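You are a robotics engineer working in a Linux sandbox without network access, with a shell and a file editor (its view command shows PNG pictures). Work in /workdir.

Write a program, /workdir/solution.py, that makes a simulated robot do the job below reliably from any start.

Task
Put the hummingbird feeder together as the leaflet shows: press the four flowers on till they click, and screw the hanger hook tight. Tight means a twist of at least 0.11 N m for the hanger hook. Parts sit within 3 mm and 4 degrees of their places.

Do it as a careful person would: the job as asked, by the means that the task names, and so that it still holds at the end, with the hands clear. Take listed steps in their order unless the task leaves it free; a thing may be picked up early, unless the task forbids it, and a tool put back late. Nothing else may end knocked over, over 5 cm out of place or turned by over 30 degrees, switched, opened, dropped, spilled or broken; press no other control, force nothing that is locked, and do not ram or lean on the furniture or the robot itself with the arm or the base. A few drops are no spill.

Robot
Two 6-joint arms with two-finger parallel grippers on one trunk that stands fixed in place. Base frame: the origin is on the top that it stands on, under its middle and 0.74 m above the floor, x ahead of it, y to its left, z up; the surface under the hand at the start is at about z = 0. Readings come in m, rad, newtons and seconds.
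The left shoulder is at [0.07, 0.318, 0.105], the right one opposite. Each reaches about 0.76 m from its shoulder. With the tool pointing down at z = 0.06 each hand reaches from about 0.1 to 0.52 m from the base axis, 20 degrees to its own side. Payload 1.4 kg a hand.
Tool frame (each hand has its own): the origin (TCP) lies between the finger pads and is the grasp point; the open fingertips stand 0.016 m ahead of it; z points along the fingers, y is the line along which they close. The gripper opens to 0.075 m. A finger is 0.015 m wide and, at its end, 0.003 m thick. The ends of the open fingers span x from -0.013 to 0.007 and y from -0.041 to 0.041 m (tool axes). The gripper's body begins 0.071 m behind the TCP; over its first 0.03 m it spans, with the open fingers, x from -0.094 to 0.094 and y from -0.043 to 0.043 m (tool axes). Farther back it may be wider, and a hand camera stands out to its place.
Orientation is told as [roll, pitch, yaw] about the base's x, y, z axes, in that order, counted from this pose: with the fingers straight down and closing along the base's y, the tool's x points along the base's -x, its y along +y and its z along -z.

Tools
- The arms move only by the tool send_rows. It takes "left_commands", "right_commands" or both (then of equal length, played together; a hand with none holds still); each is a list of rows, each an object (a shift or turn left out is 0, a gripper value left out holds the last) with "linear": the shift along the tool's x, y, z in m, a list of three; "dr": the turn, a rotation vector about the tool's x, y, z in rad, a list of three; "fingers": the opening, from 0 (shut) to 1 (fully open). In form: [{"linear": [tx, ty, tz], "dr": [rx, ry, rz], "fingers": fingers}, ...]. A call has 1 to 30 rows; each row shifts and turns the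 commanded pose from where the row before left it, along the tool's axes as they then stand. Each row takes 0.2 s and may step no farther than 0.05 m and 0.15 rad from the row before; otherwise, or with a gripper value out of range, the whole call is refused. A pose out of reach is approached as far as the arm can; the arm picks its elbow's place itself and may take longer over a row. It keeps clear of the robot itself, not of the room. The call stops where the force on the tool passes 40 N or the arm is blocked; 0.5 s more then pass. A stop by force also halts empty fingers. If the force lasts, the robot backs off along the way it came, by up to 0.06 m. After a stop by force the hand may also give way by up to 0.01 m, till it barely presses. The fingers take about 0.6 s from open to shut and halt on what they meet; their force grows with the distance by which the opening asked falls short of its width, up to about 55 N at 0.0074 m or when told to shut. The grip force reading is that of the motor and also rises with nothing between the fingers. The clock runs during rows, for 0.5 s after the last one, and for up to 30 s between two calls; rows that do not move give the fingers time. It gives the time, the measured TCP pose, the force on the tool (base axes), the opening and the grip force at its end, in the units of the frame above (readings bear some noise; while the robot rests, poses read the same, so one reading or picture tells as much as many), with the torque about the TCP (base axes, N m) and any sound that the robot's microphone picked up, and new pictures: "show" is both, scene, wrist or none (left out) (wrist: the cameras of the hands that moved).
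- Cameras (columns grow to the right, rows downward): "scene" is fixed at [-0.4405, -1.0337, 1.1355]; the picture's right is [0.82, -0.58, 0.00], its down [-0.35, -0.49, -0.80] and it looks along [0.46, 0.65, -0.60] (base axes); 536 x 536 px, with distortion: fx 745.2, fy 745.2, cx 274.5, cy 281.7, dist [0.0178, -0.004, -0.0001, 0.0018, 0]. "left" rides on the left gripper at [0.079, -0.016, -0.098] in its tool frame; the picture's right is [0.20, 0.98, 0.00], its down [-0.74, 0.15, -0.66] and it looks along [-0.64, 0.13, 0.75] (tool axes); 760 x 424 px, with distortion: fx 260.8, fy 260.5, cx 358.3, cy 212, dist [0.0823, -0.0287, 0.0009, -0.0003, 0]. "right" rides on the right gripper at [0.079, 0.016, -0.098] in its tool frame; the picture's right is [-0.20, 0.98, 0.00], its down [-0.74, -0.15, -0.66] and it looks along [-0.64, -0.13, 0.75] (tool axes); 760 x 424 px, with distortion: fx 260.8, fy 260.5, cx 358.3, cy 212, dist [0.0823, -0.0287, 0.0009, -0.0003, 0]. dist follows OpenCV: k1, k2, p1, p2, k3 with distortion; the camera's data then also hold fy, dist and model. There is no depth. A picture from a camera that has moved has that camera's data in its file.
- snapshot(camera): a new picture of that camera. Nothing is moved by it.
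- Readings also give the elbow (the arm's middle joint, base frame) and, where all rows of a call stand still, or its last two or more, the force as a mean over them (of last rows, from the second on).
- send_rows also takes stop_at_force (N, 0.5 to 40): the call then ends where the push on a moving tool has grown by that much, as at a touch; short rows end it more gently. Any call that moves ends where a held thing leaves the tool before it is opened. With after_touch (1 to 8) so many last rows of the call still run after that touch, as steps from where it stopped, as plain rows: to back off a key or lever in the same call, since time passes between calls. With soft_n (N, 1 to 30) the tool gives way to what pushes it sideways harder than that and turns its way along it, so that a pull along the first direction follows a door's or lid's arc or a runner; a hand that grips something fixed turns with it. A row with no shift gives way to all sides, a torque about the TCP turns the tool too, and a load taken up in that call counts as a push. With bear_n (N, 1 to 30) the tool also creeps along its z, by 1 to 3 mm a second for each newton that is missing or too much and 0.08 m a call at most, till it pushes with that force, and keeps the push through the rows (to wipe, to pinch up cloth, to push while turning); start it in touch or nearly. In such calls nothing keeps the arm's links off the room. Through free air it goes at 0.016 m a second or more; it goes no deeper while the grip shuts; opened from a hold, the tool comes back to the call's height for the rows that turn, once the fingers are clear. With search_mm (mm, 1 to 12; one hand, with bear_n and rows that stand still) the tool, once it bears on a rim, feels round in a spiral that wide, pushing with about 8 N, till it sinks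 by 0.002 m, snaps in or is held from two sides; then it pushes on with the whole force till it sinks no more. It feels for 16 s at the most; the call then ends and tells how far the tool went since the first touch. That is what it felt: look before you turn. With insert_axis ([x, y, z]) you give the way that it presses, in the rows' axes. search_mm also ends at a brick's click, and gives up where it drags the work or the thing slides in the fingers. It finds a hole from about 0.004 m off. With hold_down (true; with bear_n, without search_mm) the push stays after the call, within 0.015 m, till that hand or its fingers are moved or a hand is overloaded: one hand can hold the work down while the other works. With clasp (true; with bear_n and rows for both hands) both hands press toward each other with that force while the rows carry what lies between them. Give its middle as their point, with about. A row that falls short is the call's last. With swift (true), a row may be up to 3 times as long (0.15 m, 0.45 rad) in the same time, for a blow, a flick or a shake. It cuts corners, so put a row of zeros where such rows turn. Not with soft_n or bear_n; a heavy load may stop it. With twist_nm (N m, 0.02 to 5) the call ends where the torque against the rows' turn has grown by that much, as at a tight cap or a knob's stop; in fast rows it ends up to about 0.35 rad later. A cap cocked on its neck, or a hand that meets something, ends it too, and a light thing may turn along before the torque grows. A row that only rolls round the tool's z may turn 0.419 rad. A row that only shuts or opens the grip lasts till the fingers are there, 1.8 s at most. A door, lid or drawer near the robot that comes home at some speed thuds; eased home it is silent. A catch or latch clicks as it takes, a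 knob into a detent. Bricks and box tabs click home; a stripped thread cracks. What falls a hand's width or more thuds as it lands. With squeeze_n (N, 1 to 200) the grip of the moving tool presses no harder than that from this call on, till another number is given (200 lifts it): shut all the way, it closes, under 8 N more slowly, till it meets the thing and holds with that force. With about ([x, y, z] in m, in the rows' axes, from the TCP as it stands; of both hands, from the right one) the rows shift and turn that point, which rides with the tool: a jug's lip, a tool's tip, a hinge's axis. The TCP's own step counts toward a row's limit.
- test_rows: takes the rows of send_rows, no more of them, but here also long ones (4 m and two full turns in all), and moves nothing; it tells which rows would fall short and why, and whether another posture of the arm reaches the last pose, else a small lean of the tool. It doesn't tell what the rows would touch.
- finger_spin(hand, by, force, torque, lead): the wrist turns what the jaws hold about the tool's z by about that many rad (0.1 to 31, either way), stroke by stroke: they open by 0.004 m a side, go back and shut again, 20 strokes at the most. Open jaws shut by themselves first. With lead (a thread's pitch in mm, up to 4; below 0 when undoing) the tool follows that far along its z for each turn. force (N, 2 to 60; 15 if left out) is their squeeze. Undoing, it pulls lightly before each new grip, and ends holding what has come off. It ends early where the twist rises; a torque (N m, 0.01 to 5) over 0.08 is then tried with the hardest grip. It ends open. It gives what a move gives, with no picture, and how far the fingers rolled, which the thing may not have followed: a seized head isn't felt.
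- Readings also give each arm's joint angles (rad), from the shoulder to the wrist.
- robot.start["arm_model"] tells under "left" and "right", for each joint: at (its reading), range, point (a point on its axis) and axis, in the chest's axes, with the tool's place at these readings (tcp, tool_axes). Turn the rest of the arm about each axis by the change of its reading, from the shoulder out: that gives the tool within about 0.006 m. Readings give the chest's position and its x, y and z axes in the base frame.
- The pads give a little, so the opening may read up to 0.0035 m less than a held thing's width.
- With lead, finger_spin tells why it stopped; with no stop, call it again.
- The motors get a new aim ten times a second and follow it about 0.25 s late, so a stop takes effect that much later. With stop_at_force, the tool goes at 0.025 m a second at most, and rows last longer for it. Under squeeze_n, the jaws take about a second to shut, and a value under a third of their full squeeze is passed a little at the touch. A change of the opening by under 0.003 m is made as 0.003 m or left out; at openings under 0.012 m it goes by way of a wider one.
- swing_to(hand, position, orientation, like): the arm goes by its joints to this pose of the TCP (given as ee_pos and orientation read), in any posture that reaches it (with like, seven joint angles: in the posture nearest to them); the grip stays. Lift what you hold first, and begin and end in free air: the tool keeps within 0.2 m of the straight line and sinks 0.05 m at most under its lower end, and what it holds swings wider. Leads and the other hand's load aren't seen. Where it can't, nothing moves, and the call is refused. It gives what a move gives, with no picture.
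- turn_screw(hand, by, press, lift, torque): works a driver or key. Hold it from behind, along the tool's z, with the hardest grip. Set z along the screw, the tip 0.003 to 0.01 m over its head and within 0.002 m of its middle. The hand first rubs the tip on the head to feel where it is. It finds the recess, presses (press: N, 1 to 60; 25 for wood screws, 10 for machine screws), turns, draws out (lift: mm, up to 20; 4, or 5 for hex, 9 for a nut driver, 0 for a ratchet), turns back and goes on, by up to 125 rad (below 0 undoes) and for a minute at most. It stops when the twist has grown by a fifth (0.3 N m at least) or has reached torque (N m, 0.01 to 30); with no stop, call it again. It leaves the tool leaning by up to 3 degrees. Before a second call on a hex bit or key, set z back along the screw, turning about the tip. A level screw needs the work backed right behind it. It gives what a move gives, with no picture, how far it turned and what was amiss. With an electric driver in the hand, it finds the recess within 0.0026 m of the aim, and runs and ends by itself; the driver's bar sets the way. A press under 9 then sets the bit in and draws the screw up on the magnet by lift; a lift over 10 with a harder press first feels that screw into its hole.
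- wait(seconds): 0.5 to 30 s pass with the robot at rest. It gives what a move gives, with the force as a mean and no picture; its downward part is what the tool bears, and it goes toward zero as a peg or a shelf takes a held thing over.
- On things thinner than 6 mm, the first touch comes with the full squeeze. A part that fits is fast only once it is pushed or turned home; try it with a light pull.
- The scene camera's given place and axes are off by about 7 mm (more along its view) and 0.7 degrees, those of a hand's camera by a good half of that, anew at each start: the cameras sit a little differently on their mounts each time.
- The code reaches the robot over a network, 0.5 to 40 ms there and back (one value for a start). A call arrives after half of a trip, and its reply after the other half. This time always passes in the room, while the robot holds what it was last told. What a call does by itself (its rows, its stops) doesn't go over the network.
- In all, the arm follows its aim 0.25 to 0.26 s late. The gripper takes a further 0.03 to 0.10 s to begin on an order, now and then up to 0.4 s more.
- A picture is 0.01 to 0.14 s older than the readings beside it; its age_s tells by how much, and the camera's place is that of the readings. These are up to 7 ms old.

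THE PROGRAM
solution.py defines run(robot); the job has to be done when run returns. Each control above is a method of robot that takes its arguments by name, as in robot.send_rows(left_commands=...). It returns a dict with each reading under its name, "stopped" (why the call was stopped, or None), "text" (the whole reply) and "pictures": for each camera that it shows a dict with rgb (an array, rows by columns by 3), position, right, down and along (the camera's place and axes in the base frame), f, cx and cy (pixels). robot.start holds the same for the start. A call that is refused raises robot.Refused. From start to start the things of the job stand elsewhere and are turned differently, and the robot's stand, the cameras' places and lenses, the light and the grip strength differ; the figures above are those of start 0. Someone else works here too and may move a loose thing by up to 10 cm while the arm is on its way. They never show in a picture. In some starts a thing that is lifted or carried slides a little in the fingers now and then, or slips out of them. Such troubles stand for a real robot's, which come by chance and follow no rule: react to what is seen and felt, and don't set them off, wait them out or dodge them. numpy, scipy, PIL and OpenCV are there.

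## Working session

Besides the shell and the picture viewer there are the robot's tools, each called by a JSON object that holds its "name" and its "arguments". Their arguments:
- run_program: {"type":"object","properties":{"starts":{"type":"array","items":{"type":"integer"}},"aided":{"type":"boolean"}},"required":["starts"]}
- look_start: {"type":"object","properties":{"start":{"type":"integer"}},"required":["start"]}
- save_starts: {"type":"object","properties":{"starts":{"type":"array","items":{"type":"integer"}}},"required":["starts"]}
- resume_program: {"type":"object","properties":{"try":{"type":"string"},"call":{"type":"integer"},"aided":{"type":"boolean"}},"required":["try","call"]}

Start 0 reads:
t: 0.0
left_ee_pos: [0.1932, 0.6281, 0.1088]
left_orientation: [-0.002, 0.007, 0.017]
left_contact_force: [0.6, 0.3, -0.2]
left_moment: [0.01, 0.01, 0.0]
left_grip_width: 0.075
left_grasp_force: 0.1
left_joint angles: [-1.075, 0.398, 0.0, 1.41, 1.337, 1.576, -1.056]
left_elbow: [0.118, 0.4082, 0.3482]
right_ee_pos: [0.3997, -0.293, 0.1229]
right_orientation: [0.017, 0.009, -0.007]
right_contact_force: [-1.0, 0.0, -0.3]
right_moment: [0.02, -0.03, 0.02]
right_grip_width: 0.075
right_grasp_force: 0.0
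right_joint angles: [0.01, 0.447, 0.0, 1.286, 1.417, 1.553, 0.016]
right_elbow: [0.194, -0.2988, 0.3432]
chest position: [0.0001, -0.0, 0.1048]
chest axes: [[1.0, 0.0, 0.0], [0.0, 1.0, 0.0], [0.0, 0.0, 1.0]]
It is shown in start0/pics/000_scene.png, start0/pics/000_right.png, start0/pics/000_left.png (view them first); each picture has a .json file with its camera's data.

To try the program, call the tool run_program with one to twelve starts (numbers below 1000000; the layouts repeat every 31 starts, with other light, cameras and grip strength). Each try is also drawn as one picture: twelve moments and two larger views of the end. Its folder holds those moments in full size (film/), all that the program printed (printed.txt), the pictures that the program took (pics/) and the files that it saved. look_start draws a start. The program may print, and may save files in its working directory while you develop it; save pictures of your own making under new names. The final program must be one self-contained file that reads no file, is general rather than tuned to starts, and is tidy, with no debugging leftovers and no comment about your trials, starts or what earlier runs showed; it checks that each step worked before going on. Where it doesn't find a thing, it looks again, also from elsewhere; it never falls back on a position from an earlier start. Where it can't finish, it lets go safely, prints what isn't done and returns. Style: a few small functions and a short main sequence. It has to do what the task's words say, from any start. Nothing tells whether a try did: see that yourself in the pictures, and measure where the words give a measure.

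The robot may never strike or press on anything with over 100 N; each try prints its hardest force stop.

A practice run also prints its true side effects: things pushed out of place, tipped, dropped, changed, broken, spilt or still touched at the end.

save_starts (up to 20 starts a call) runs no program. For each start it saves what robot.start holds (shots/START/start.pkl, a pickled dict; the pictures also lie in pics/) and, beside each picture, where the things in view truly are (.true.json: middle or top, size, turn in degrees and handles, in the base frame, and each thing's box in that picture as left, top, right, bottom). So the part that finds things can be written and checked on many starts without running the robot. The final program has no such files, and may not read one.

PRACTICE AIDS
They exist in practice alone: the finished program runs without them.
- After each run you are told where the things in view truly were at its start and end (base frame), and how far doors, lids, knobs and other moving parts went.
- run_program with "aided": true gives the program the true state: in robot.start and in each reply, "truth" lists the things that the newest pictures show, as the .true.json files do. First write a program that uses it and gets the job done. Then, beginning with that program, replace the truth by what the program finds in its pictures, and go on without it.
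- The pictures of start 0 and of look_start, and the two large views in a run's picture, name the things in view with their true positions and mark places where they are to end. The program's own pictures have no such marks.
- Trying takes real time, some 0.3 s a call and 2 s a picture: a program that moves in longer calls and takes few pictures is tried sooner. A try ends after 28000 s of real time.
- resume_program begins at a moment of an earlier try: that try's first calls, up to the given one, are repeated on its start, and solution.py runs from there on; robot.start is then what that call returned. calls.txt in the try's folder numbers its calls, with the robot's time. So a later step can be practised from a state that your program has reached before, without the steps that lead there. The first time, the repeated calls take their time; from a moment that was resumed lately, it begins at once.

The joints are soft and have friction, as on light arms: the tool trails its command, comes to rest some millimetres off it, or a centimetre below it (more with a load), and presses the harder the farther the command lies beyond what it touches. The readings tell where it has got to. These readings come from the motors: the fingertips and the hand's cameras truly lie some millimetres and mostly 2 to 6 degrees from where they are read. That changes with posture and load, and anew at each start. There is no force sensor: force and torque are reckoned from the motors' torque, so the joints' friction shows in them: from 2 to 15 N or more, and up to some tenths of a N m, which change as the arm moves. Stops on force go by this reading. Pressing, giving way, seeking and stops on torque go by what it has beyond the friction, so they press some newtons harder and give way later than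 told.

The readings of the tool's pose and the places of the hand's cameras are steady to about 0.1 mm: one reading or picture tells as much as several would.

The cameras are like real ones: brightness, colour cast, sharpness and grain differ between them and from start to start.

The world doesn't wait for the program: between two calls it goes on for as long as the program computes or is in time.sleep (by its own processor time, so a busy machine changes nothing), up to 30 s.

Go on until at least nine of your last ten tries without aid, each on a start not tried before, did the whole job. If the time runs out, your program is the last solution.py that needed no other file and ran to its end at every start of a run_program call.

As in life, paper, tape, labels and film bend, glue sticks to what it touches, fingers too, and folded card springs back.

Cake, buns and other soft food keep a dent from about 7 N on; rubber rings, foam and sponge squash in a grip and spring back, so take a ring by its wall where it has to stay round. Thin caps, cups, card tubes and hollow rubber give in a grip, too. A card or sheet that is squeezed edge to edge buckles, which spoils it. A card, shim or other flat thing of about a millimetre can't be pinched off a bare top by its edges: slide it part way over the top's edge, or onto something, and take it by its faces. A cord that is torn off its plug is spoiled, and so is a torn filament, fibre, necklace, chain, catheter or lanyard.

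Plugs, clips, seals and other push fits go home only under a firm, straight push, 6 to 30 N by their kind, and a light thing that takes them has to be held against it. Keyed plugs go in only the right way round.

```bash
cd /workdir; ls -laR . | head -60; cat start0/pics/*.json; nproc; free -g; python3 -V
```

```text
.:
total 16
drwxr-xr-x  4 agent agent 4096 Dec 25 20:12 .
drwxr-xr-x 22 root  root  4096 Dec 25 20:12 ..
drwxr-xr-x  2 agent agent 4096 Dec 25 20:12 pics
drwxr-xr-x  3 agent agent 4096 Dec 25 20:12 start0

./pics:
total 8
drwxr-xr-x 2 agent agent 4096 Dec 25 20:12 .
drwxr-xr-x 4 agent agent 4096 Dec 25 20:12 ..

./start0:
total 12
drwxr-xr-x 3 agent agent 4096 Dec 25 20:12 .
drwxr-xr-x 4 agent agent 4096 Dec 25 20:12 ..
drwxr-xr-x 2 agent agent 4096 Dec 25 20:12 pics

./start0/pics:
total 1252
drwxr-xr-x 2 agent agent   4096 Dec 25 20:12 .
drwxr-xr-x 3 agent agent   4096 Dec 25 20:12 ..
-rw-r--r-- 1 agent agent    277 Jan  1  1970 000_left.json
-rw-r--r-- 1 agent agent 466236 Jan  1  1970 000_left.png
-rw-r--r-- 1 agent agent    277 Jan  1  1970 000_right.json
-rw-r--r-- 1 agent agent 362350 Jan  1  1970 000_right.png
-rw-r--r-- 1 agent agent    278 Jan  1  1970 000_scene.json
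-rw-r--r-- 1 agent agent 426441 Jan  1  1970 000_scene.png
{"position": [0.1158, 0.6107, 0.207], "right": [-0.2205, 0.9754, -0.0003], "down": [0.7409, 0.1677, 0.6503], "along": [0.6344, 0.1432, -0.7597], "f": 260.8, "cx": 358.3, "cy": 212.0, "fy": 260.5, "dist": [0.0823, -0.0287, 0.0009, -0.0003, 0], "model": "radial", "age_s": 0.045}{"position": [0.3213, -0.278, 0.2212], "right": [0.2091, 0.9777, 0.0149], "down": [0.7435, -0.1688, 0.647], "along": [0.6352, -0.1242, -0.7623], "f": 260.8, "cx": 358.3, "cy": 212.0, "fy": 260.5, "dist": [0.0823, -0.0287, 0.0009, -0.0003, 0], "model": "radial", "age_s": 0.026}{"position": [-0.4405, -1.0337, 1.1355], "right": [0.8155, -0.5788, 0.0], "down": [-0.3455, -0.4868, -0.8023], "along": [0.4644, 0.6542, -0.5969], "f": 745.2, "cx": 274.5, "cy": 281.7, "fy": 745.2, "dist": [0.0178, -0.004, -0.0001, 0.0018, 0], "model": "radial", "age_s": 0.027}2
               total        used        free      shared  buff/cache   available
Mem:               3           0           3           0           0           3
Swap:              0           0           0
Python 3.13.15
```

View /workdir/start0/pics/000_scene.png

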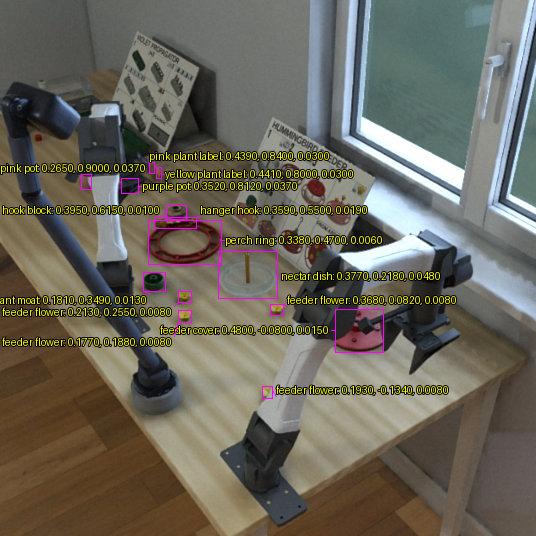

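View /workdir/start0/pics/000_right.png

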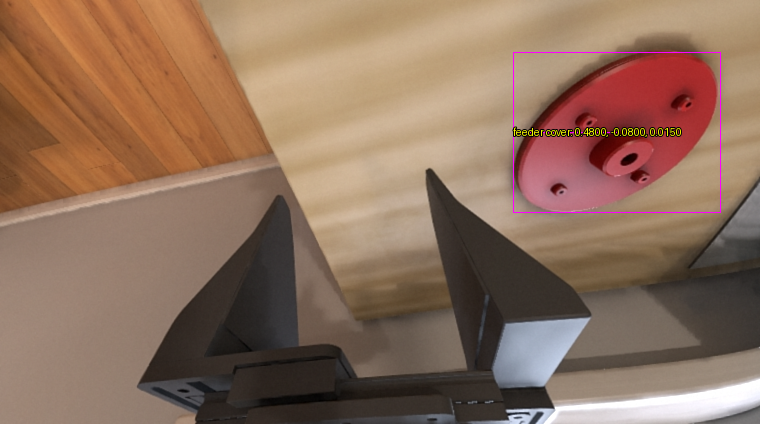

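View /workdir/start0/pics/000_left.png

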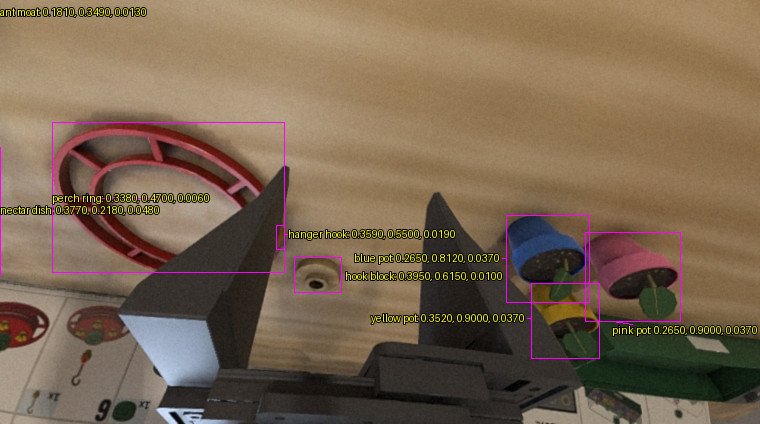

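{"name": "save_starts", "arguments": {"starts": [0,1,2,3,4,5,6,7,8,9,10,11,12,13,14,15,16,17,18,19]}}

```text
shots/0: start.pkl, pics/000_scene.true.json, pics/000_right.true.json, pics/000_left.true.json
shots/1: start.pkl, pics/000_scene.true.json, pics/000_right.true.json, pics/000_left.true.json
shots/2: start.pkl, pics/000_scene.true.json, pics/000_right.true.json, pics/000_left.true.json
shots/3: start.pkl, pics/000_scene.true.json, pics/000_right.true.json, pics/000_left.true.json
shots/4: start.pkl, pics/000_scene.true.json, pics/000_right.true.json, pics/000_left.true.json
shots/5: start.pkl, pics/000_scene.true.json, pics/000_right.true.json, pics/000_left.true.json
shots/6: start.pkl, pics/000_scene.true.json, pics/000_right.true.json, pics/000_left.true.json
shots/7: start.pkl, pics/000_scene.true.json, pics/000_right.true.json, pics/000_left.true.json
shots/8: start.pkl, pics/000_scene.true.json, pics/000_right.true.json, pics/000_left.true.json
shots/9: start.pkl, pics/000_scene.true.json, pics/000_right.true.json, pics/000_left.true.json
shots/10: start.pkl, pics/000_scene.true.json, pics/000_right.true.json, pics/000_left.true.json
shots/11: start.pkl, pics/000_scene.true.json, pics/000_right.true.json, pics/000_left.true.json
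shots/12: start.pkl, pics/000_scene.true.json, pics/000_right.true.json, pics/000_left.true.json
shots/13: start.pkl, pics/000_scene.true.json, pics/000_right.true.json, pics/000_left.true.json
shots/14: start.pkl, pics/000_scene.true.json, pics/000_right.true.json, pics/000_left.true.json
shots/15: start.pkl, pics/000_scene.true.json, pics/000_right.true.json, pics/000_left.true.json
shots/16: start.pkl, pics/000_scene.true.json, pics/000_right.true.json, pics/000_left.true.json
shots/17: start.pkl, pics/000_scene.true.json, pics/000_right.true.json, pics/000_left.true.json
shots/18: start.pkl, pics/000_scene.true.json, pics/000_right.true.json, pics/000_left.true.json
shots/19: start.pkl, pics/000_scene.true.json, pics/000_right.true.json, pics/000_left.true.json
```

{"name": "look_start", "arguments": {"start": 1}}

```text
t: 0.0
left_ee_pos: [0.3984, 0.2922, 0.1163]
left_orientation: [-0.017, 0.002, 0.007]
left_contact_force: [0.3, 0.2, -1.0]
left_moment: [0.0, -0.01, 0.03]
left_grip_width: 0.075
left_grasp_force: 0.2
left_joint angles: [0.012, 0.433, 0.0, 1.33, 1.379, 1.553, 0.017]
left_elbow: [0.191, 0.298, 0.345]
right_ee_pos: [0.3991, -0.2933, 0.1228]
right_orientation: [0.017, 0.01, -0.007]
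right_contact_force: [-0.4, 0.0, 0.7]
right_moment: [-0.01, -0.03, -0.03]
right_grip_width: 0.075
right_grasp_force: 0.0
right_joint angles: [0.009, 0.447, 0.0, 1.288, 1.417, 1.553, 0.017]
right_elbow: [0.194, -0.2991, 0.3431]
chest position: [0.0001, -0.0001, 0.1052]
chest axes: [[1.0, 0.0, 0.0], [0.0, 1.0, 0.0], [0.0, 0.0, 1.0]]
pictures: runs/002_start1/pics/000_scene.png, runs/002_start1/pics/000_right.png, runs/002_start1/pics/000_left.png
```

```bash
cd /workdir; for f in shots/0/pics/*.true.json; do echo $f; python3 -c "
import json,sys
d=json.load(open('$f'))
for x in (d if isinstance(d,list) else [d]): print(x)
"; done; python3 -c "
import pickle
d=pickle.load(open('shots/0/start.pkl','rb'))
for k,v in d.items():
    if k!='pictures': print(k,repr(v))
print({k:{a:(b if a!='rgb' else b.shape) for a,b in v.items()} for k,v in d['pictures'].items()})
"; pip list 2>/dev/null
```

```text
shots/0/pics/000_left.true.json
{'time_s': 0.0, 'things': [{'name': 'nectar dish', 'centre': [0.377, 0.218, 0.048], 'size': [0.145, 0.145, 0.096], 'yaw': 145.0, 'tilt': 0, 'foot_top_z': [0.0, 0.096], 'box': [-88, 147, 0, 275]}, {'name': 'perch ring', 'centre': [0.338, 0.47, 0.006], 'size': [0.196, 0.196, 0.011], 'yaw': -88.0, 'tilt': 0, 'foot_top_z': [0.0, 0.011], 'box': [52, 122, 284, 272]}, {'name': 'feeder cover', 'centre': [0.48, -0.08, 0.015], 'size': [0.144, 0.144, 0.029], 'yaw': 178.0, 'tilt': 0, 'foot_top_z': [0.0, 0.029]}, {'name': 'ant moat', 'centre': [0.181, 0.349, 0.013], 'size': [0.051, 0.051, 0.026], 'yaw': 2.0, 'tilt': 0, 'foot_top_z': [0.0, 0.026], 'box': [-72, -38, -8, 62]}, {'name': 'feeder flower', 'centre': [0.213, 0.255, 0.008], 'size': [0.03, 0.03, 0.016], 'yaw': -163.0, 'tilt': 0, 'foot_top_z': [0.0, 0.016]}, {'name': 'feeder flower', 'centre': [0.177, 0.188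, 0.008], 'size': [0.03, 0.03, 0.016], 'yaw': -66.0, 'tilt': 0, 'foot_top_z': [0.0, 0.016]}, {'name': 'feeder flower', 'centre': [0.193, -0.134, 0.008], 'size': [0.03, 0.03, 0.016], 'yaw': -8.0, 'tilt': 0, 'foot_top_z': [0.0, 0.016]}, {'name': 'feeder flower', 'centre': [0.368, 0.082, 0.008], 'size': [0.03, 0.03, 0.016], 'yaw': -72.0, 'tilt': 0, 'foot_top_z': [0.0, 0.016]}, {'name': 'hanger hook', 'centre': [0.359, 0.55, 0.019], 'size': [0.031, 0.025, 0.117], 'yaw': 76.0, 'tilt': 96, 'foot_top_z': [0.0, 0.037], 'box': [276, 225, 284, 249]}, {'name': 'blue pot', 'centre': [0.265, 0.812, 0.037], 'size': [0.052, 0.052, 0.074], 'yaw': -90.0, 'tilt': 0, 'foot_top_z': [0.0, 0.074], 'box': [506, 215, 589, 302]}, {'name': 'hook block', 'centre': [0.395, 0.615, 0.01], 'size': [0.056, 0.056, 0.02], 'yaw': -90.0, 'tilt': 0, 'foot_top_z': [0.0, 0.02], 'box': [294, 257, 341, 292]}, {'name': 'purple pot', 'centre': [0.352, 0.812, 0.037], 'size': [0.052, 0.052, 0.074], 'yaw': -90.0, 'tilt': 0, 'foot_top_z': [0.0, 0.074]}, {'name': 'pink pot', 'centre': [0.265, 0.9, 0.037], 'size': [0.052, 0.052, 0.074], 'yaw': -90.0, 'tilt': 0, 'foot_top_z': [0.0, 0.074], 'box': [585, 232, 680, 321]}, {'name': 'yellow plant label', 'centre': [0.441, 0.8, 0.03], 'size': [0.026, 0.002, 0.044], 'yaw': -90.0, 'tilt': 1, 'foot_top_z': [0.008, 0.052]}, {'name': 'yellow pot', 'centre': [0.352, 0.9, 0.037], 'size': [0.052, 0.052, 0.074], 'yaw': -90.0, 'tilt': 0, 'foot_top_z': [0.0, 0.074], 'box': [531, 283, 599, 358]}, {'name': 'pink plant label', 'centre': [0.439, 0.84, 0.03], 'size': [0.026, 0.002, 0.044], 'yaw': -90.0, 'tilt': 1, 'foot_top_z': [0.008, 0.052]}]}
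shots/0/pics/000_right.true.json
{'time_s': 0.0, 'things': [{'name': 'nectar dish', 'centre': [0.377, 0.218, 0.048], 'size': [0.145, 0.145, 0.096], 'yaw': 145.0, 'tilt': 0, 'foot_top_z': [0.0, 0.096]}, {'name': 'perch ring', 'centre': [0.338, 0.47, 0.006], 'size': [0.196, 0.196, 0.011], 'yaw': -88.0, 'tilt': 0, 'foot_top_z': [0.0, 0.011]}, {'name': 'feeder cover', 'centre': [0.48, -0.08, 0.015], 'size': [0.144, 0.144, 0.029], 'yaw': 178.0, 'tilt': 0, 'foot_top_z': [0.0, 0.029], 'box': [513, 52, 720, 212]}, {'name': 'ant moat', 'centre': [0.181, 0.349, 0.013], 'size': [0.051, 0.051, 0.026], 'yaw': 2.0, 'tilt': 0, 'foot_top_z': [0.0, 0.026]}, {'name': 'feeder flower', 'centre': [0.213, 0.255, 0.008], 'size': [0.03, 0.03, 0.016], 'yaw': -163.0, 'tilt': 0, 'foot_top_z': [0.0, 0.016]}, {'name': 'feeder flower', 'centre': [0.177, 0.188, 0.008], 'size': [0.03, 0.03, 0.016], 'yaw': -66.0, 'tilt': 0, 'foot_top_z': [0.0, 0.016]}, {'name': 'feeder flower', 'centre': [0.193, -0.134, 0.008], 'size': [0.03, 0.03, 0.016], 'yaw': -8.0, 'tilt': 0, 'foot_top_z': [0.0, 0.016]}, {'name': 'feeder flower', 'centre': [0.368, 0.082, 0.008], 'size': [0.03, 0.03, 0.016], 'yaw': -72.0, 'tilt': 0, 'foot_top_z': [0.0, 0.016]}, {'name': 'hanger hook', 'centre': [0.359, 0.55, 0.019], 'size': [0.031, 0.025, 0.117], 'yaw': 76.0, 'tilt': 96, 'foot_top_z': [0.0, 0.037]}, {'name': 'blue pot', 'centre': [0.265, 0.812, 0.037], 'size': [0.052, 0.052, 0.074], 'yaw': -90.0, 'tilt': 0, 'foot_top_z': [0.0, 0.074]}, {'name': 'hook block', 'centre': [0.395, 0.615, 0.01], 'size': [0.056, 0.056, 0.02], 'yaw': -90.0, 'tilt': 0, 'foot_top_z': [0.0, 0.02]}, {'name': 'purple pot', 'centre': [0.352, 0.812, 0.037], 'size': [0.052, 0.052, 0.074], 'yaw': -90.0, 'tilt': 0, 'foot_top_z': [0.0, 0.074]}, {'name': 'pink pot', 'centre':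 [0.265, 0.9, 0.037], 'size': [0.052, 0.052, 0.074], 'yaw': -90.0, 'tilt': 0, 'foot_top_z': [0.0, 0.074]}, {'name': 'yellow plant label', 'centre': [0.441, 0.8, 0.03], 'size': [0.026, 0.002, 0.044], 'yaw': -90.0, 'tilt': 1, 'foot_top_z': [0.008, 0.052]}, {'name': 'yellow pot', 'centre': [0.352, 0.9, 0.037], 'size': [0.052, 0.052, 0.074], 'yaw': -90.0, 'tilt': 0, 'foot_top_z': [0.0, 0.074]}, {'name': 'pink plant label', 'centre': [0.439, 0.84, 0.03], 'size': [0.026, 0.002, 0.044], 'yaw': -90.0, 'tilt': 1, 'foot_top_z': [0.008, 0.052]}]}
shots/0/pics/000_scene.true.json
{'time_s': 0.0, 'things': [{'name': 'nectar dish', 'centre': [0.377, 0.218, 0.048], 'size': [0.145, 0.145, 0.096], 'yaw': 145.0, 'tilt': 0, 'foot_top_z': [0.0, 0.096], 'box': [218, 251, 277, 298]}, {'name': 'perch ring', 'centre': [0.338, 0.47, 0.006], 'size': [0.196, 0.196, 0.011], 'yaw': -88.0, 'tilt': 0, 'foot_top_z': [0.0, 0.011], 'box': [148, 220, 221, 264]}, {'name': 'feeder cover', 'centre': [0.48, -0.08, 0.015], 'size': [0.144, 0.144, 0.029], 'yaw': 178.0, 'tilt': 0, 'foot_top_z': [0.0, 0.029], 'box': [335, 309, 383, 352]}, {'name': 'ant moat', 'centre': [0.181, 0.349, 0.013], 'size': [0.051, 0.051, 0.026], 'yaw': 2.0, 'tilt': 0, 'foot_top_z': [0.0, 0.026], 'box': [143, 272, 165, 291]}, {'name': 'feeder flower', 'centre': [0.213, 0.255, 0.008], 'size': [0.03, 0.03, 0.016], 'yaw': -163.0, 'tilt': 0, 'foot_top_z': [0.0, 0.016], 'box': [178, 291, 191, 302]}, {'name': 'feeder flower', 'centre': [0.177, 0.188, 0.008], 'size': [0.03, 0.03, 0.016], 'yaw': -66.0, 'tilt': 0, 'foot_top_z': [0.0, 0.016], 'box': [178, 310, 191, 322]}, {'name': 'feeder flower', 'centre': [0.193, -0.134, 0.008], 'size': [0.03, 0.03, 0.016], 'yaw': -8.0, 'tilt': 0, 'foot_top_z': [0.0, 0.016], 'box': [262, 386, 272, 398]}, {'name':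 'feeder flower', 'centre': [0.368, 0.082, 0.008], 'size': [0.03, 0.03, 0.016], 'yaw': -72.0, 'tilt': 0, 'foot_top_z': [0.0, 0.016], 'box': [270, 304, 283, 315]}, {'name': 'hanger hook', 'centre': [0.359, 0.55, 0.019], 'size': [0.031, 0.025, 0.117], 'yaw': 76.0, 'tilt': 96, 'foot_top_z': [0.0, 0.037], 'box': [154, 217, 196, 228]}, {'name': 'blue pot', 'centre': [0.265, 0.812, 0.037], 'size': [0.052, 0.052, 0.074], 'yaw': -90.0, 'tilt': 0, 'foot_top_z': [0.0, 0.074]}, {'name': 'hook block', 'centre': [0.395, 0.615, 0.01], 'size': [0.056, 0.056, 0.02], 'yaw': -90.0, 'tilt': 0, 'foot_top_z': [0.0, 0.02], 'box': [166, 205, 186, 219]}, {'name': 'purple pot', 'centre': [0.352, 0.812, 0.037], 'size': [0.052, 0.052, 0.074], 'yaw': -90.0, 'tilt': 0, 'foot_top_z': [0.0, 0.074], 'box': [121, 178, 138, 193]}, {'name': 'pink pot', 'centre': [0.265, 0.9, 0.037], 'size': [0.052, 0.052, 0.074], 'yaw': -90.0, 'tilt': 0, 'foot_top_z': [0.0, 0.074], 'box': [81, 174, 91, 189]}, {'name': 'yellow plant label', 'centre': [0.441, 0.8, 0.03], 'size': [0.026, 0.002, 0.044], 'yaw': -90.0, 'tilt': 1, 'foot_top_z': [0.008, 0.052], 'box': [156, 167, 161, 178]}, {'name': 'yellow pot', 'centre': [0.352, 0.9, 0.037], 'size': [0.052, 0.052, 0.074], 'yaw': -90.0, 'tilt': 0, 'foot_top_z': [0.0, 0.074]}, {'name': 'pink plant label', 'centre': [0.439, 0.84, 0.03], 'size': [0.026, 0.002, 0.044], 'yaw': -90.0, 'tilt': 1, 'foot_top_z': [0.008, 0.052], 'box': [149, 162, 154, 173]}]}
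stopped None
text 't: 0.0\nleft_ee_pos: [0.1932, 0.6281, 0.1088]\nleft_orientation: [-0.002, 0.007, 0.017]\nleft_contact_force: [0.6, 0.3, -0.2]\nleft_moment: [0.01, 0.01, 0.0]\nleft_grip_width: 0.075\nleft_grasp_force: 0.1\nleft_joint angles: [-1.075, 0.398, 0.0, 1.41, 1.337, 1.576, -1.056]\nleft_elbow: [0.118, 0.4082, 0.3482]\nright_ee_pos: [0.3997, -0.293, 0.1229]\nright_orientation: [0.017, 0.009, -0.007]\nright_contact_force: [-1.0, 0.0, -0.3]\nright_moment: [0.02, -0.03, 0.02]\nright_grip_width: 0.075\nright_grasp_force: 0.0\nright_joint angles: [0.01, 0.447, 0.0, 1.286, 1.417, 1.553, 0.016]\nright_elbow: [0.194, -0.2988, 0.3432]\nchest position: [0.0001, -0.0, 0.1048]\nchest axes: [[1.0, 0.0, 0.0], [0.0, 1.0, 0.0], [0.0, 0.0, 1.0]]'
t 0.0
left_ee_pos [0.1932, 0.6281, 0.1088]
left_orientation [-0.002, 0.007, 0.017]
left_contact_force [0.6, 0.3, -0.2]
left_moment [0.01, 0.01, 0.0]
left_grip_width 0.075
left_grasp_force 0.1
left_joint angles [-1.075, 0.398, 0.0, 1.41, 1.337, 1.576, -1.056]
left_elbow [0.118, 0.4082, 0.3482]
right_ee_pos [0.3997, -0.293, 0.1229]
right_orientation [0.017, 0.009, -0.007]
right_contact_force [-1.0, 0.0, -0.3]
right_moment [0.02, -0.03, 0.02]
right_grip_width 0.075
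right_grasp_force 0.0
right_joint angles [0.01, 0.447, 0.0, 1.286, 1.417, 1.553, 0.016]
right_elbow [0.194, -0.2988, 0.3432]
chest position [0.0001, -0.0, 0.1048]
chest axes [[1.0, 0.0, 0.0], [0.0, 1.0, 0.0], [0.0, 0.0, 1.0]]
arm_model {'left': {'at': [-1.07442, 0.39846, 0.0, 1.41092, 1.33762, 1.57638, -1.05662], 'range': [[-2.58309, 3.01942], [-1.53589, 2.05949], [0.0, 0.0], [0.03491, 3.05433], [-1.53589, 1.53589], [0.03491, 3.10669], [-2.05949, 2.05949]], 'point': [[0.06, 0.3, -0.0409], [0.0695, 0.3176, 0.0], [0.0695, 0.3176, 0.0], [0.1183, 0.4077, 0.2434], [0.2384, 0.6295, 0.2438], [0.257, 0.6639, 0.1695], [0.238, 0.6291, 0.1345]], 'axis': [[0.0, 0.0, -1.0], [-0.8794, 0.4762, 0.0], [0.0, 0.0, 0.0], [-0.8794, 0.4762, 0.0], [-0.8794, 0.4762, 0.0], [0.4762, 0.8793, -0.0054], [0.0075, 0.002, 1.0]], 'slides': [False, False, False, False, False, False, False], 'tcp': [0.193, 0.628, 0.0038], 'tool_axes': [[-0.9998, -0.0178, 0.0076], [-0.0179, 0.9998, -0.0019], [-0.0075, -0.002, -1.0]]}, 'right': {'at': [0.00995, 0.44733, 0.0, 1.28613, 1.41633, 1.55369, 0.01641], 'range': [[-2.58309, 3.01942], [-1.53589, 2.05949], [0.0, 0.0], [0.03491, 3.05433], [-1.53589, 1.53589], [0.03491, 3.10669], [-2.05949, 2.05949]], 'point': [[0.06, -0.3, -0.0409], [0.08, -0.2998, 0.0], [0.08, -0.2998, 0.0], [0.1942, -0.2986, 0.2381], [0.4456, -0.2961, 0.2576], [0.4845, -0.2958, 0.1833], [0.4448, -0.2956, 0.1483]], 'axis': [[0.0, 0.0, 1.0], [-0.0099, 1.0, 0.0], [0.0, 0.0, 0.0], [-0.0099, 1.0, 0.0], [-0.0099, 1.0, 0.0], [-0.9999, -0.0099, 0.0081], [-0.0083, 0.017, -0.9998]], 'slides': [False, False, False, False, False, False, False], 'tcp': [0.3997, -0.2931, 0.0177], 'tool_axes': [[-0.9999, 0.0064, 0.0084], [0.0065, 0.9998, 0.0169], [-0.0083, 0.017, -0.9998]]}}
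{'scene': {'position': array([-0.4405, -1.0337,  1.1355]), 'right': array([ 0.8155, -0.5788,  0.    ]), 'down': array([-0.3455, -0.4868, -0.8023]), 'along': array([ 0.4644,  0.6542, -0.5969]), 'f': 745.2, 'cx': 274.5, 'cy': 281.7, 'fy': 745.2, 'dist': array([ 0.0178, -0.004 , -0.0001,  0.0018,  0.    ]), 'model': 'radial', 'age_s': 0.027, 'rgb': (536, 536, 3)}, 'right': {'position': array([ 0.3213, -0.278 ,  0.2212]), 'right': array([0.2091, 0.9777, 0.0149]), 'down': array([ 0.7435, -0.1688,  0.647 ]), 'along': array([ 0.6352, -0.1242, -0.7623]), 'f': 260.8, 'cx': 358.3, 'cy': 212.0, 'fy': 260.5, 'dist': array([ 0.0823, -0.0287,  0.0009, -0.0003,  0.    ]), 'model': 'radial', 'age_s': 0.026, 'rgb': (424, 760, 3)}, 'left': {'position': array([0.1158, 0.6107, 0.207 ]), 'right': array([-2.205e-01,  9.754e-01, -3.000e-04]), 'down': array([0.7409, 0.1677, 0.6503]), 'along': array([ 0.6344,  0.1432, -0.7597]), 'f': 260.8, 'cx': 358.3, 'cy': 212.0, 'fy': 260.5, 'dist': array([ 0.0823, -0.0287,  0.0009, -0.0003,  0.    ]), 'model': 'radial', 'age_s': 0.045, 'rgb': (424, 760, 3)}}
```

View /workdir/runs/002_start1/pics/000_scene.png

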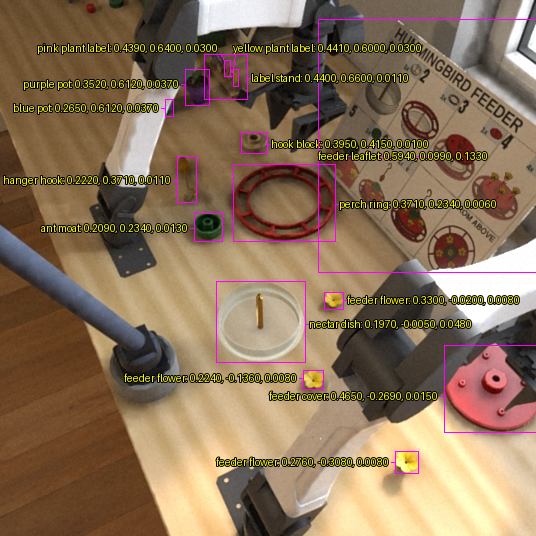

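```bash
cd /workdir; mkdir -p dev; cat > dev/mont.py <<'E'
import sys,cv2,numpy as np
def montage(ims,cols):
    h=max(i.shape[0] for i in ims); w=max(i.shape[1] for i in ims)
    rows=(len(ims)+cols-1)//cols
    M=np.zeros((rows*h,cols*w,3),np.uint8)
    for k,i in enumerate(ims):
        M[k//cols*h:k//cols*h+i.shape[0],k%cols*w:k%cols*w+i.shape[1]]=i
    return M
if __name__=='__main__':
    out=sys.argv[1]; cols=int(sys.argv[2]); sc=float(sys.argv[3])
    ims=[]
    for f in sys.argv[4:]:
        i=cv2.imread(f); i=cv2.resize(i,None,fx=sc,fy=sc,interpolation=cv2.INTER_AREA if sc<1 else cv2.INTER_CUBIC)
        cv2.putText(i,'/'.join(f.split('/')[-3:])[-40:],(3,14),0,0.45,(0,255,0),1)
        ims.append(i)
    cv2.imwrite(out,montage(ims,cols))
E
python3 dev/mont.py dev/m1.png 3 1 shots/{0,1,2,3,4,5,6,7,8}/pics/000_scene.png
python3 - <<'E'
import pickle,json
for s in range(20):
    d=pickle.load(open(f'shots/{s}/start.pkl','rb'))
    p=d['pictures']['scene']
    print(s,p['position'],p['f'],p['rgb'].shape,d['left_ee_pos'],d['right_ee_pos'],d['pictures']['left']['f'],d['pictures']['left']['rgb'].shape, d['arm_model']['left']['point'][0],d['arm_model']['right']['point'][0])
E
```

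```text
0 [-0.4405 -1.0337  1.1355] 745.2 (536, 536, 3) [0.1932, 0.6281, 0.1088] [0.3997, -0.293, 0.1229] 260.8 (424, 760, 3) [0.06, 0.3, -0.0409] [0.06, -0.3, -0.0409]
1 [-0.0298 -0.4939  0.8351] 594.9 (536, 536, 3) [0.3984, 0.2922, 0.1163] [0.3991, -0.2933, 0.1228] 260.8 (424, 760, 3) [0.06, 0.3, -0.0409] [0.06, -0.3, -0.0409]
2 [0.0336 1.1044 0.4478] 564.9 (536, 536, 3) [0.3988, 0.2923, 0.1078] [0.3993, -0.2928, 0.1223] 260.8 (424, 760, 3) [0.06, 0.3, -0.0409] [0.06, -0.3, -0.0409]
3 [0.0394 0.4539 1.42  ] 745.2 (536, 536, 3) [0.4005, 0.2914, 0.113] [0.3136, -0.2922, 0.1326] 260.8 (424, 760, 3) [0.06, 0.3, -0.0409] [0.06, -0.3, -0.0409]
4 [-0.2708 -0.7303  0.8311] 565.5 (536, 536, 3) [0.3996, 0.2909, 0.1152] [0.4015, -0.293, 0.1229] 260.8 (424, 760, 3) [0.06, 0.3, -0.0409] [0.06, -0.3, -0.0409]
5 [-0.1015  0.238   1.4587] 687.7 (536, 536, 3) [0.3986, 0.2912, 0.1184] [0.3983, -0.2922, 0.1274] 260.8 (424, 760, 3) [0.06, 0.3, -0.0409] [0.06, -0.3, -0.0409]
6 [-0.0015  0.3425  1.0787] 554.4 (536, 536, 3) [0.3997, 0.2923, 0.1156] [0.3991, -0.2931, 0.1226] 260.8 (424, 760, 3) [0.06, 0.3, -0.0409] [0.06, -0.3, -0.0409]
7 [-0.0668 -0.4811  0.8639] 660.1 (536, 536, 3) [0.3986, 0.2925, 0.1146] [0.4006, -0.293, 0.1225] 260.8 (424, 760, 3) [0.06, 0.3, -0.0409] [0.06, -0.3, -0.0409]
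8 [-0.1099  0.08    1.428 ] 657.4 (536, 536, 3) [0.3992, 0.2922, 0.1161] [0.3998, -0.2931, 0.1227] 260.8 (424, 760, 3) [0.06, 0.3, -0.0409] [0.06, -0.3, -0.0409]
9 [-0.7927  0.168   1.3467] 745.2 (536, 536, 3) [0.3982, 0.2929, 0.1283] [0.434, -0.2178, 0.1609] 260.8 (424, 760, 3) [0.06, 0.3, -0.0409] [0.06, -0.3, -0.0409]
10 [-0.5776  1.017   1.4969] 745.2 (536, 536, 3) [0.3993, 0.2918, 0.1156] [0.3996, -0.2934, 0.1234] 260.8 (424, 760, 3) [0.06, 0.3, -0.0409] [0.06, -0.3, -0.0409]
11 [-0.2658  0.2309  1.4817] 631.5 (536, 536, 3) [0.4006, 0.2917, 0.1152] [0.4005, -0.2929, 0.1224] 260.8 (424, 760, 3) [0.06, 0.3, -0.0409] [0.06, -0.3, -0.0409]
12 [-0.4578  0.1277  1.2516] 745.2 (536, 536, 3) [0.3991, 0.2932, 0.1231] [0.3867, -0.2193, 0.1285] 260.8 (424, 760, 3) [0.06, 0.3, -0.0409] [0.06, -0.3, -0.0409]
13 [-0.4855  1.3729  1.0133] 745.2 (536, 536, 3) [0.3986, 0.2921, 0.116] [0.4003, -0.2933, 0.1224] 260.8 (424, 760, 3) [0.06, 0.3, -0.0409] [0.06, -0.3, -0.0409]
14 [-0.5441 -0.6331  0.8656] 706.9 (536, 536, 3) [0.3998, 0.2915, 0.1148] [0.4008, -0.2928, 0.1221] 260.8 (424, 760, 3) [0.06, 0.3, -0.0409] [0.06, -0.3, -0.0409]
15 [-0.0503  0.5546  0.9327] 544.0 (536, 536, 3) [0.3995, 0.2925, 0.1154] [0.4007, -0.2926, 0.1223] 260.8 (424, 760, 3) [0.06, 0.3, -0.0409] [0.06, -0.3, -0.0409]
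16 [-0.6618  0.0435  0.8793] 730.8 (536, 536, 3) [0.3986, 0.2924, 0.1226] [0.4277, -0.2147, 0.1533] 260.8 (424, 760, 3) [0.06, 0.3, -0.0409] [0.06, -0.3, -0.0409]
17 [ 0.0475 -0.928   0.8935] 501.0 (536, 536, 3) [0.3981, 0.292, 0.1112] [0.399, -0.2919, 0.1223] 260.8 (424, 760, 3) [0.06, 0.3, -0.0409] [0.06, -0.3, -0.0409]
18 [-0.1122 -1.1596  0.8488] 719.3 (536, 536, 3) [0.3991, 0.2926, 0.1152] [0.3998, -0.2924, 0.1227] 260.8 (424, 760, 3) [0.06, 0.3, -0.0409] [0.06, -0.3, -0.0409]
19 [-0.2128 -0.5687  0.6444] 661.4 (536, 536, 3) [0.399, 0.2924, 0.1166] [0.3988, -0.2918, 0.1226] 260.8 (424, 760, 3) [0.06, 0.3, -0.0409] [0.06, -0.3, -0.0409]
```

{"name": "save_starts", "arguments": {"starts": [20,21,22,23,24,25,26,27,28,29,30,31,32,33,34,35,36,37,38,39]}}

```text
shots/20: start.pkl, pics/000_scene.true.json, pics/000_right.true.json, pics/000_left.true.json
shots/21: start.pkl, pics/000_scene.true.json, pics/000_right.true.json, pics/000_left.true.json
shots/22: start.pkl, pics/000_scene.true.json, pics/000_right.true.json, pics/000_left.true.json
shots/23: start.pkl, pics/000_scene.true.json, pics/000_right.true.json, pics/000_left.true.json
shots/24: start.pkl, pics/000_scene.true.json, pics/000_right.true.json, pics/000_left.true.json
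shots/25: start.pkl, pics/000_scene.true.json, pics/000_right.true.json, pics/000_left.true.json
shots/26: start.pkl, pics/000_scene.true.json, pics/000_right.true.json, pics/000_left.true.json
shots/27: start.pkl, pics/000_scene.true.json, pics/000_right.true.json, pics/000_left.true.json
shots/28: start.pkl, pics/000_scene.true.json, pics/000_right.true.json, pics/000_left.true.json
shots/29: start.pkl, pics/000_scene.true.json, pics/000_right.true.json, pics/000_left.true.json
shots/30: start.pkl, pics/000_scene.true.json, pics/000_right.true.json, pics/000_left.true.json
shots/31: start.pkl, pics/000_scene.true.json, pics/000_right.true.json, pics/000_left.true.json
shots/32: start.pkl, pics/000_scene.true.json, pics/000_right.true.json, pics/000_left.true.json
shots/33: start.pkl, pics/000_scene.true.json, pics/000_right.true.json, pics/000_left.true.json
shots/34: start.pkl, pics/000_scene.true.json, pics/000_right.true.json, pics/000_left.true.json
shots/35: start.pkl, pics/000_scene.true.json, pics/000_right.true.json, pics/000_left.true.json
shots/36: start.pkl, pics/000_scene.true.json, pics/000_right.true.json, pics/000_left.true.json
shots/37: start.pkl, pics/000_scene.true.json, pics/000_right.true.json, pics/000_left.true.json
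shots/38: start.pkl, pics/000_scene.true.json, pics/000_right.true.json, pics/000_left.true.json
shots/39: start.pkl, pics/000_scene.true.json, pics/000_right.true.json, pics/000_left.true.json
```

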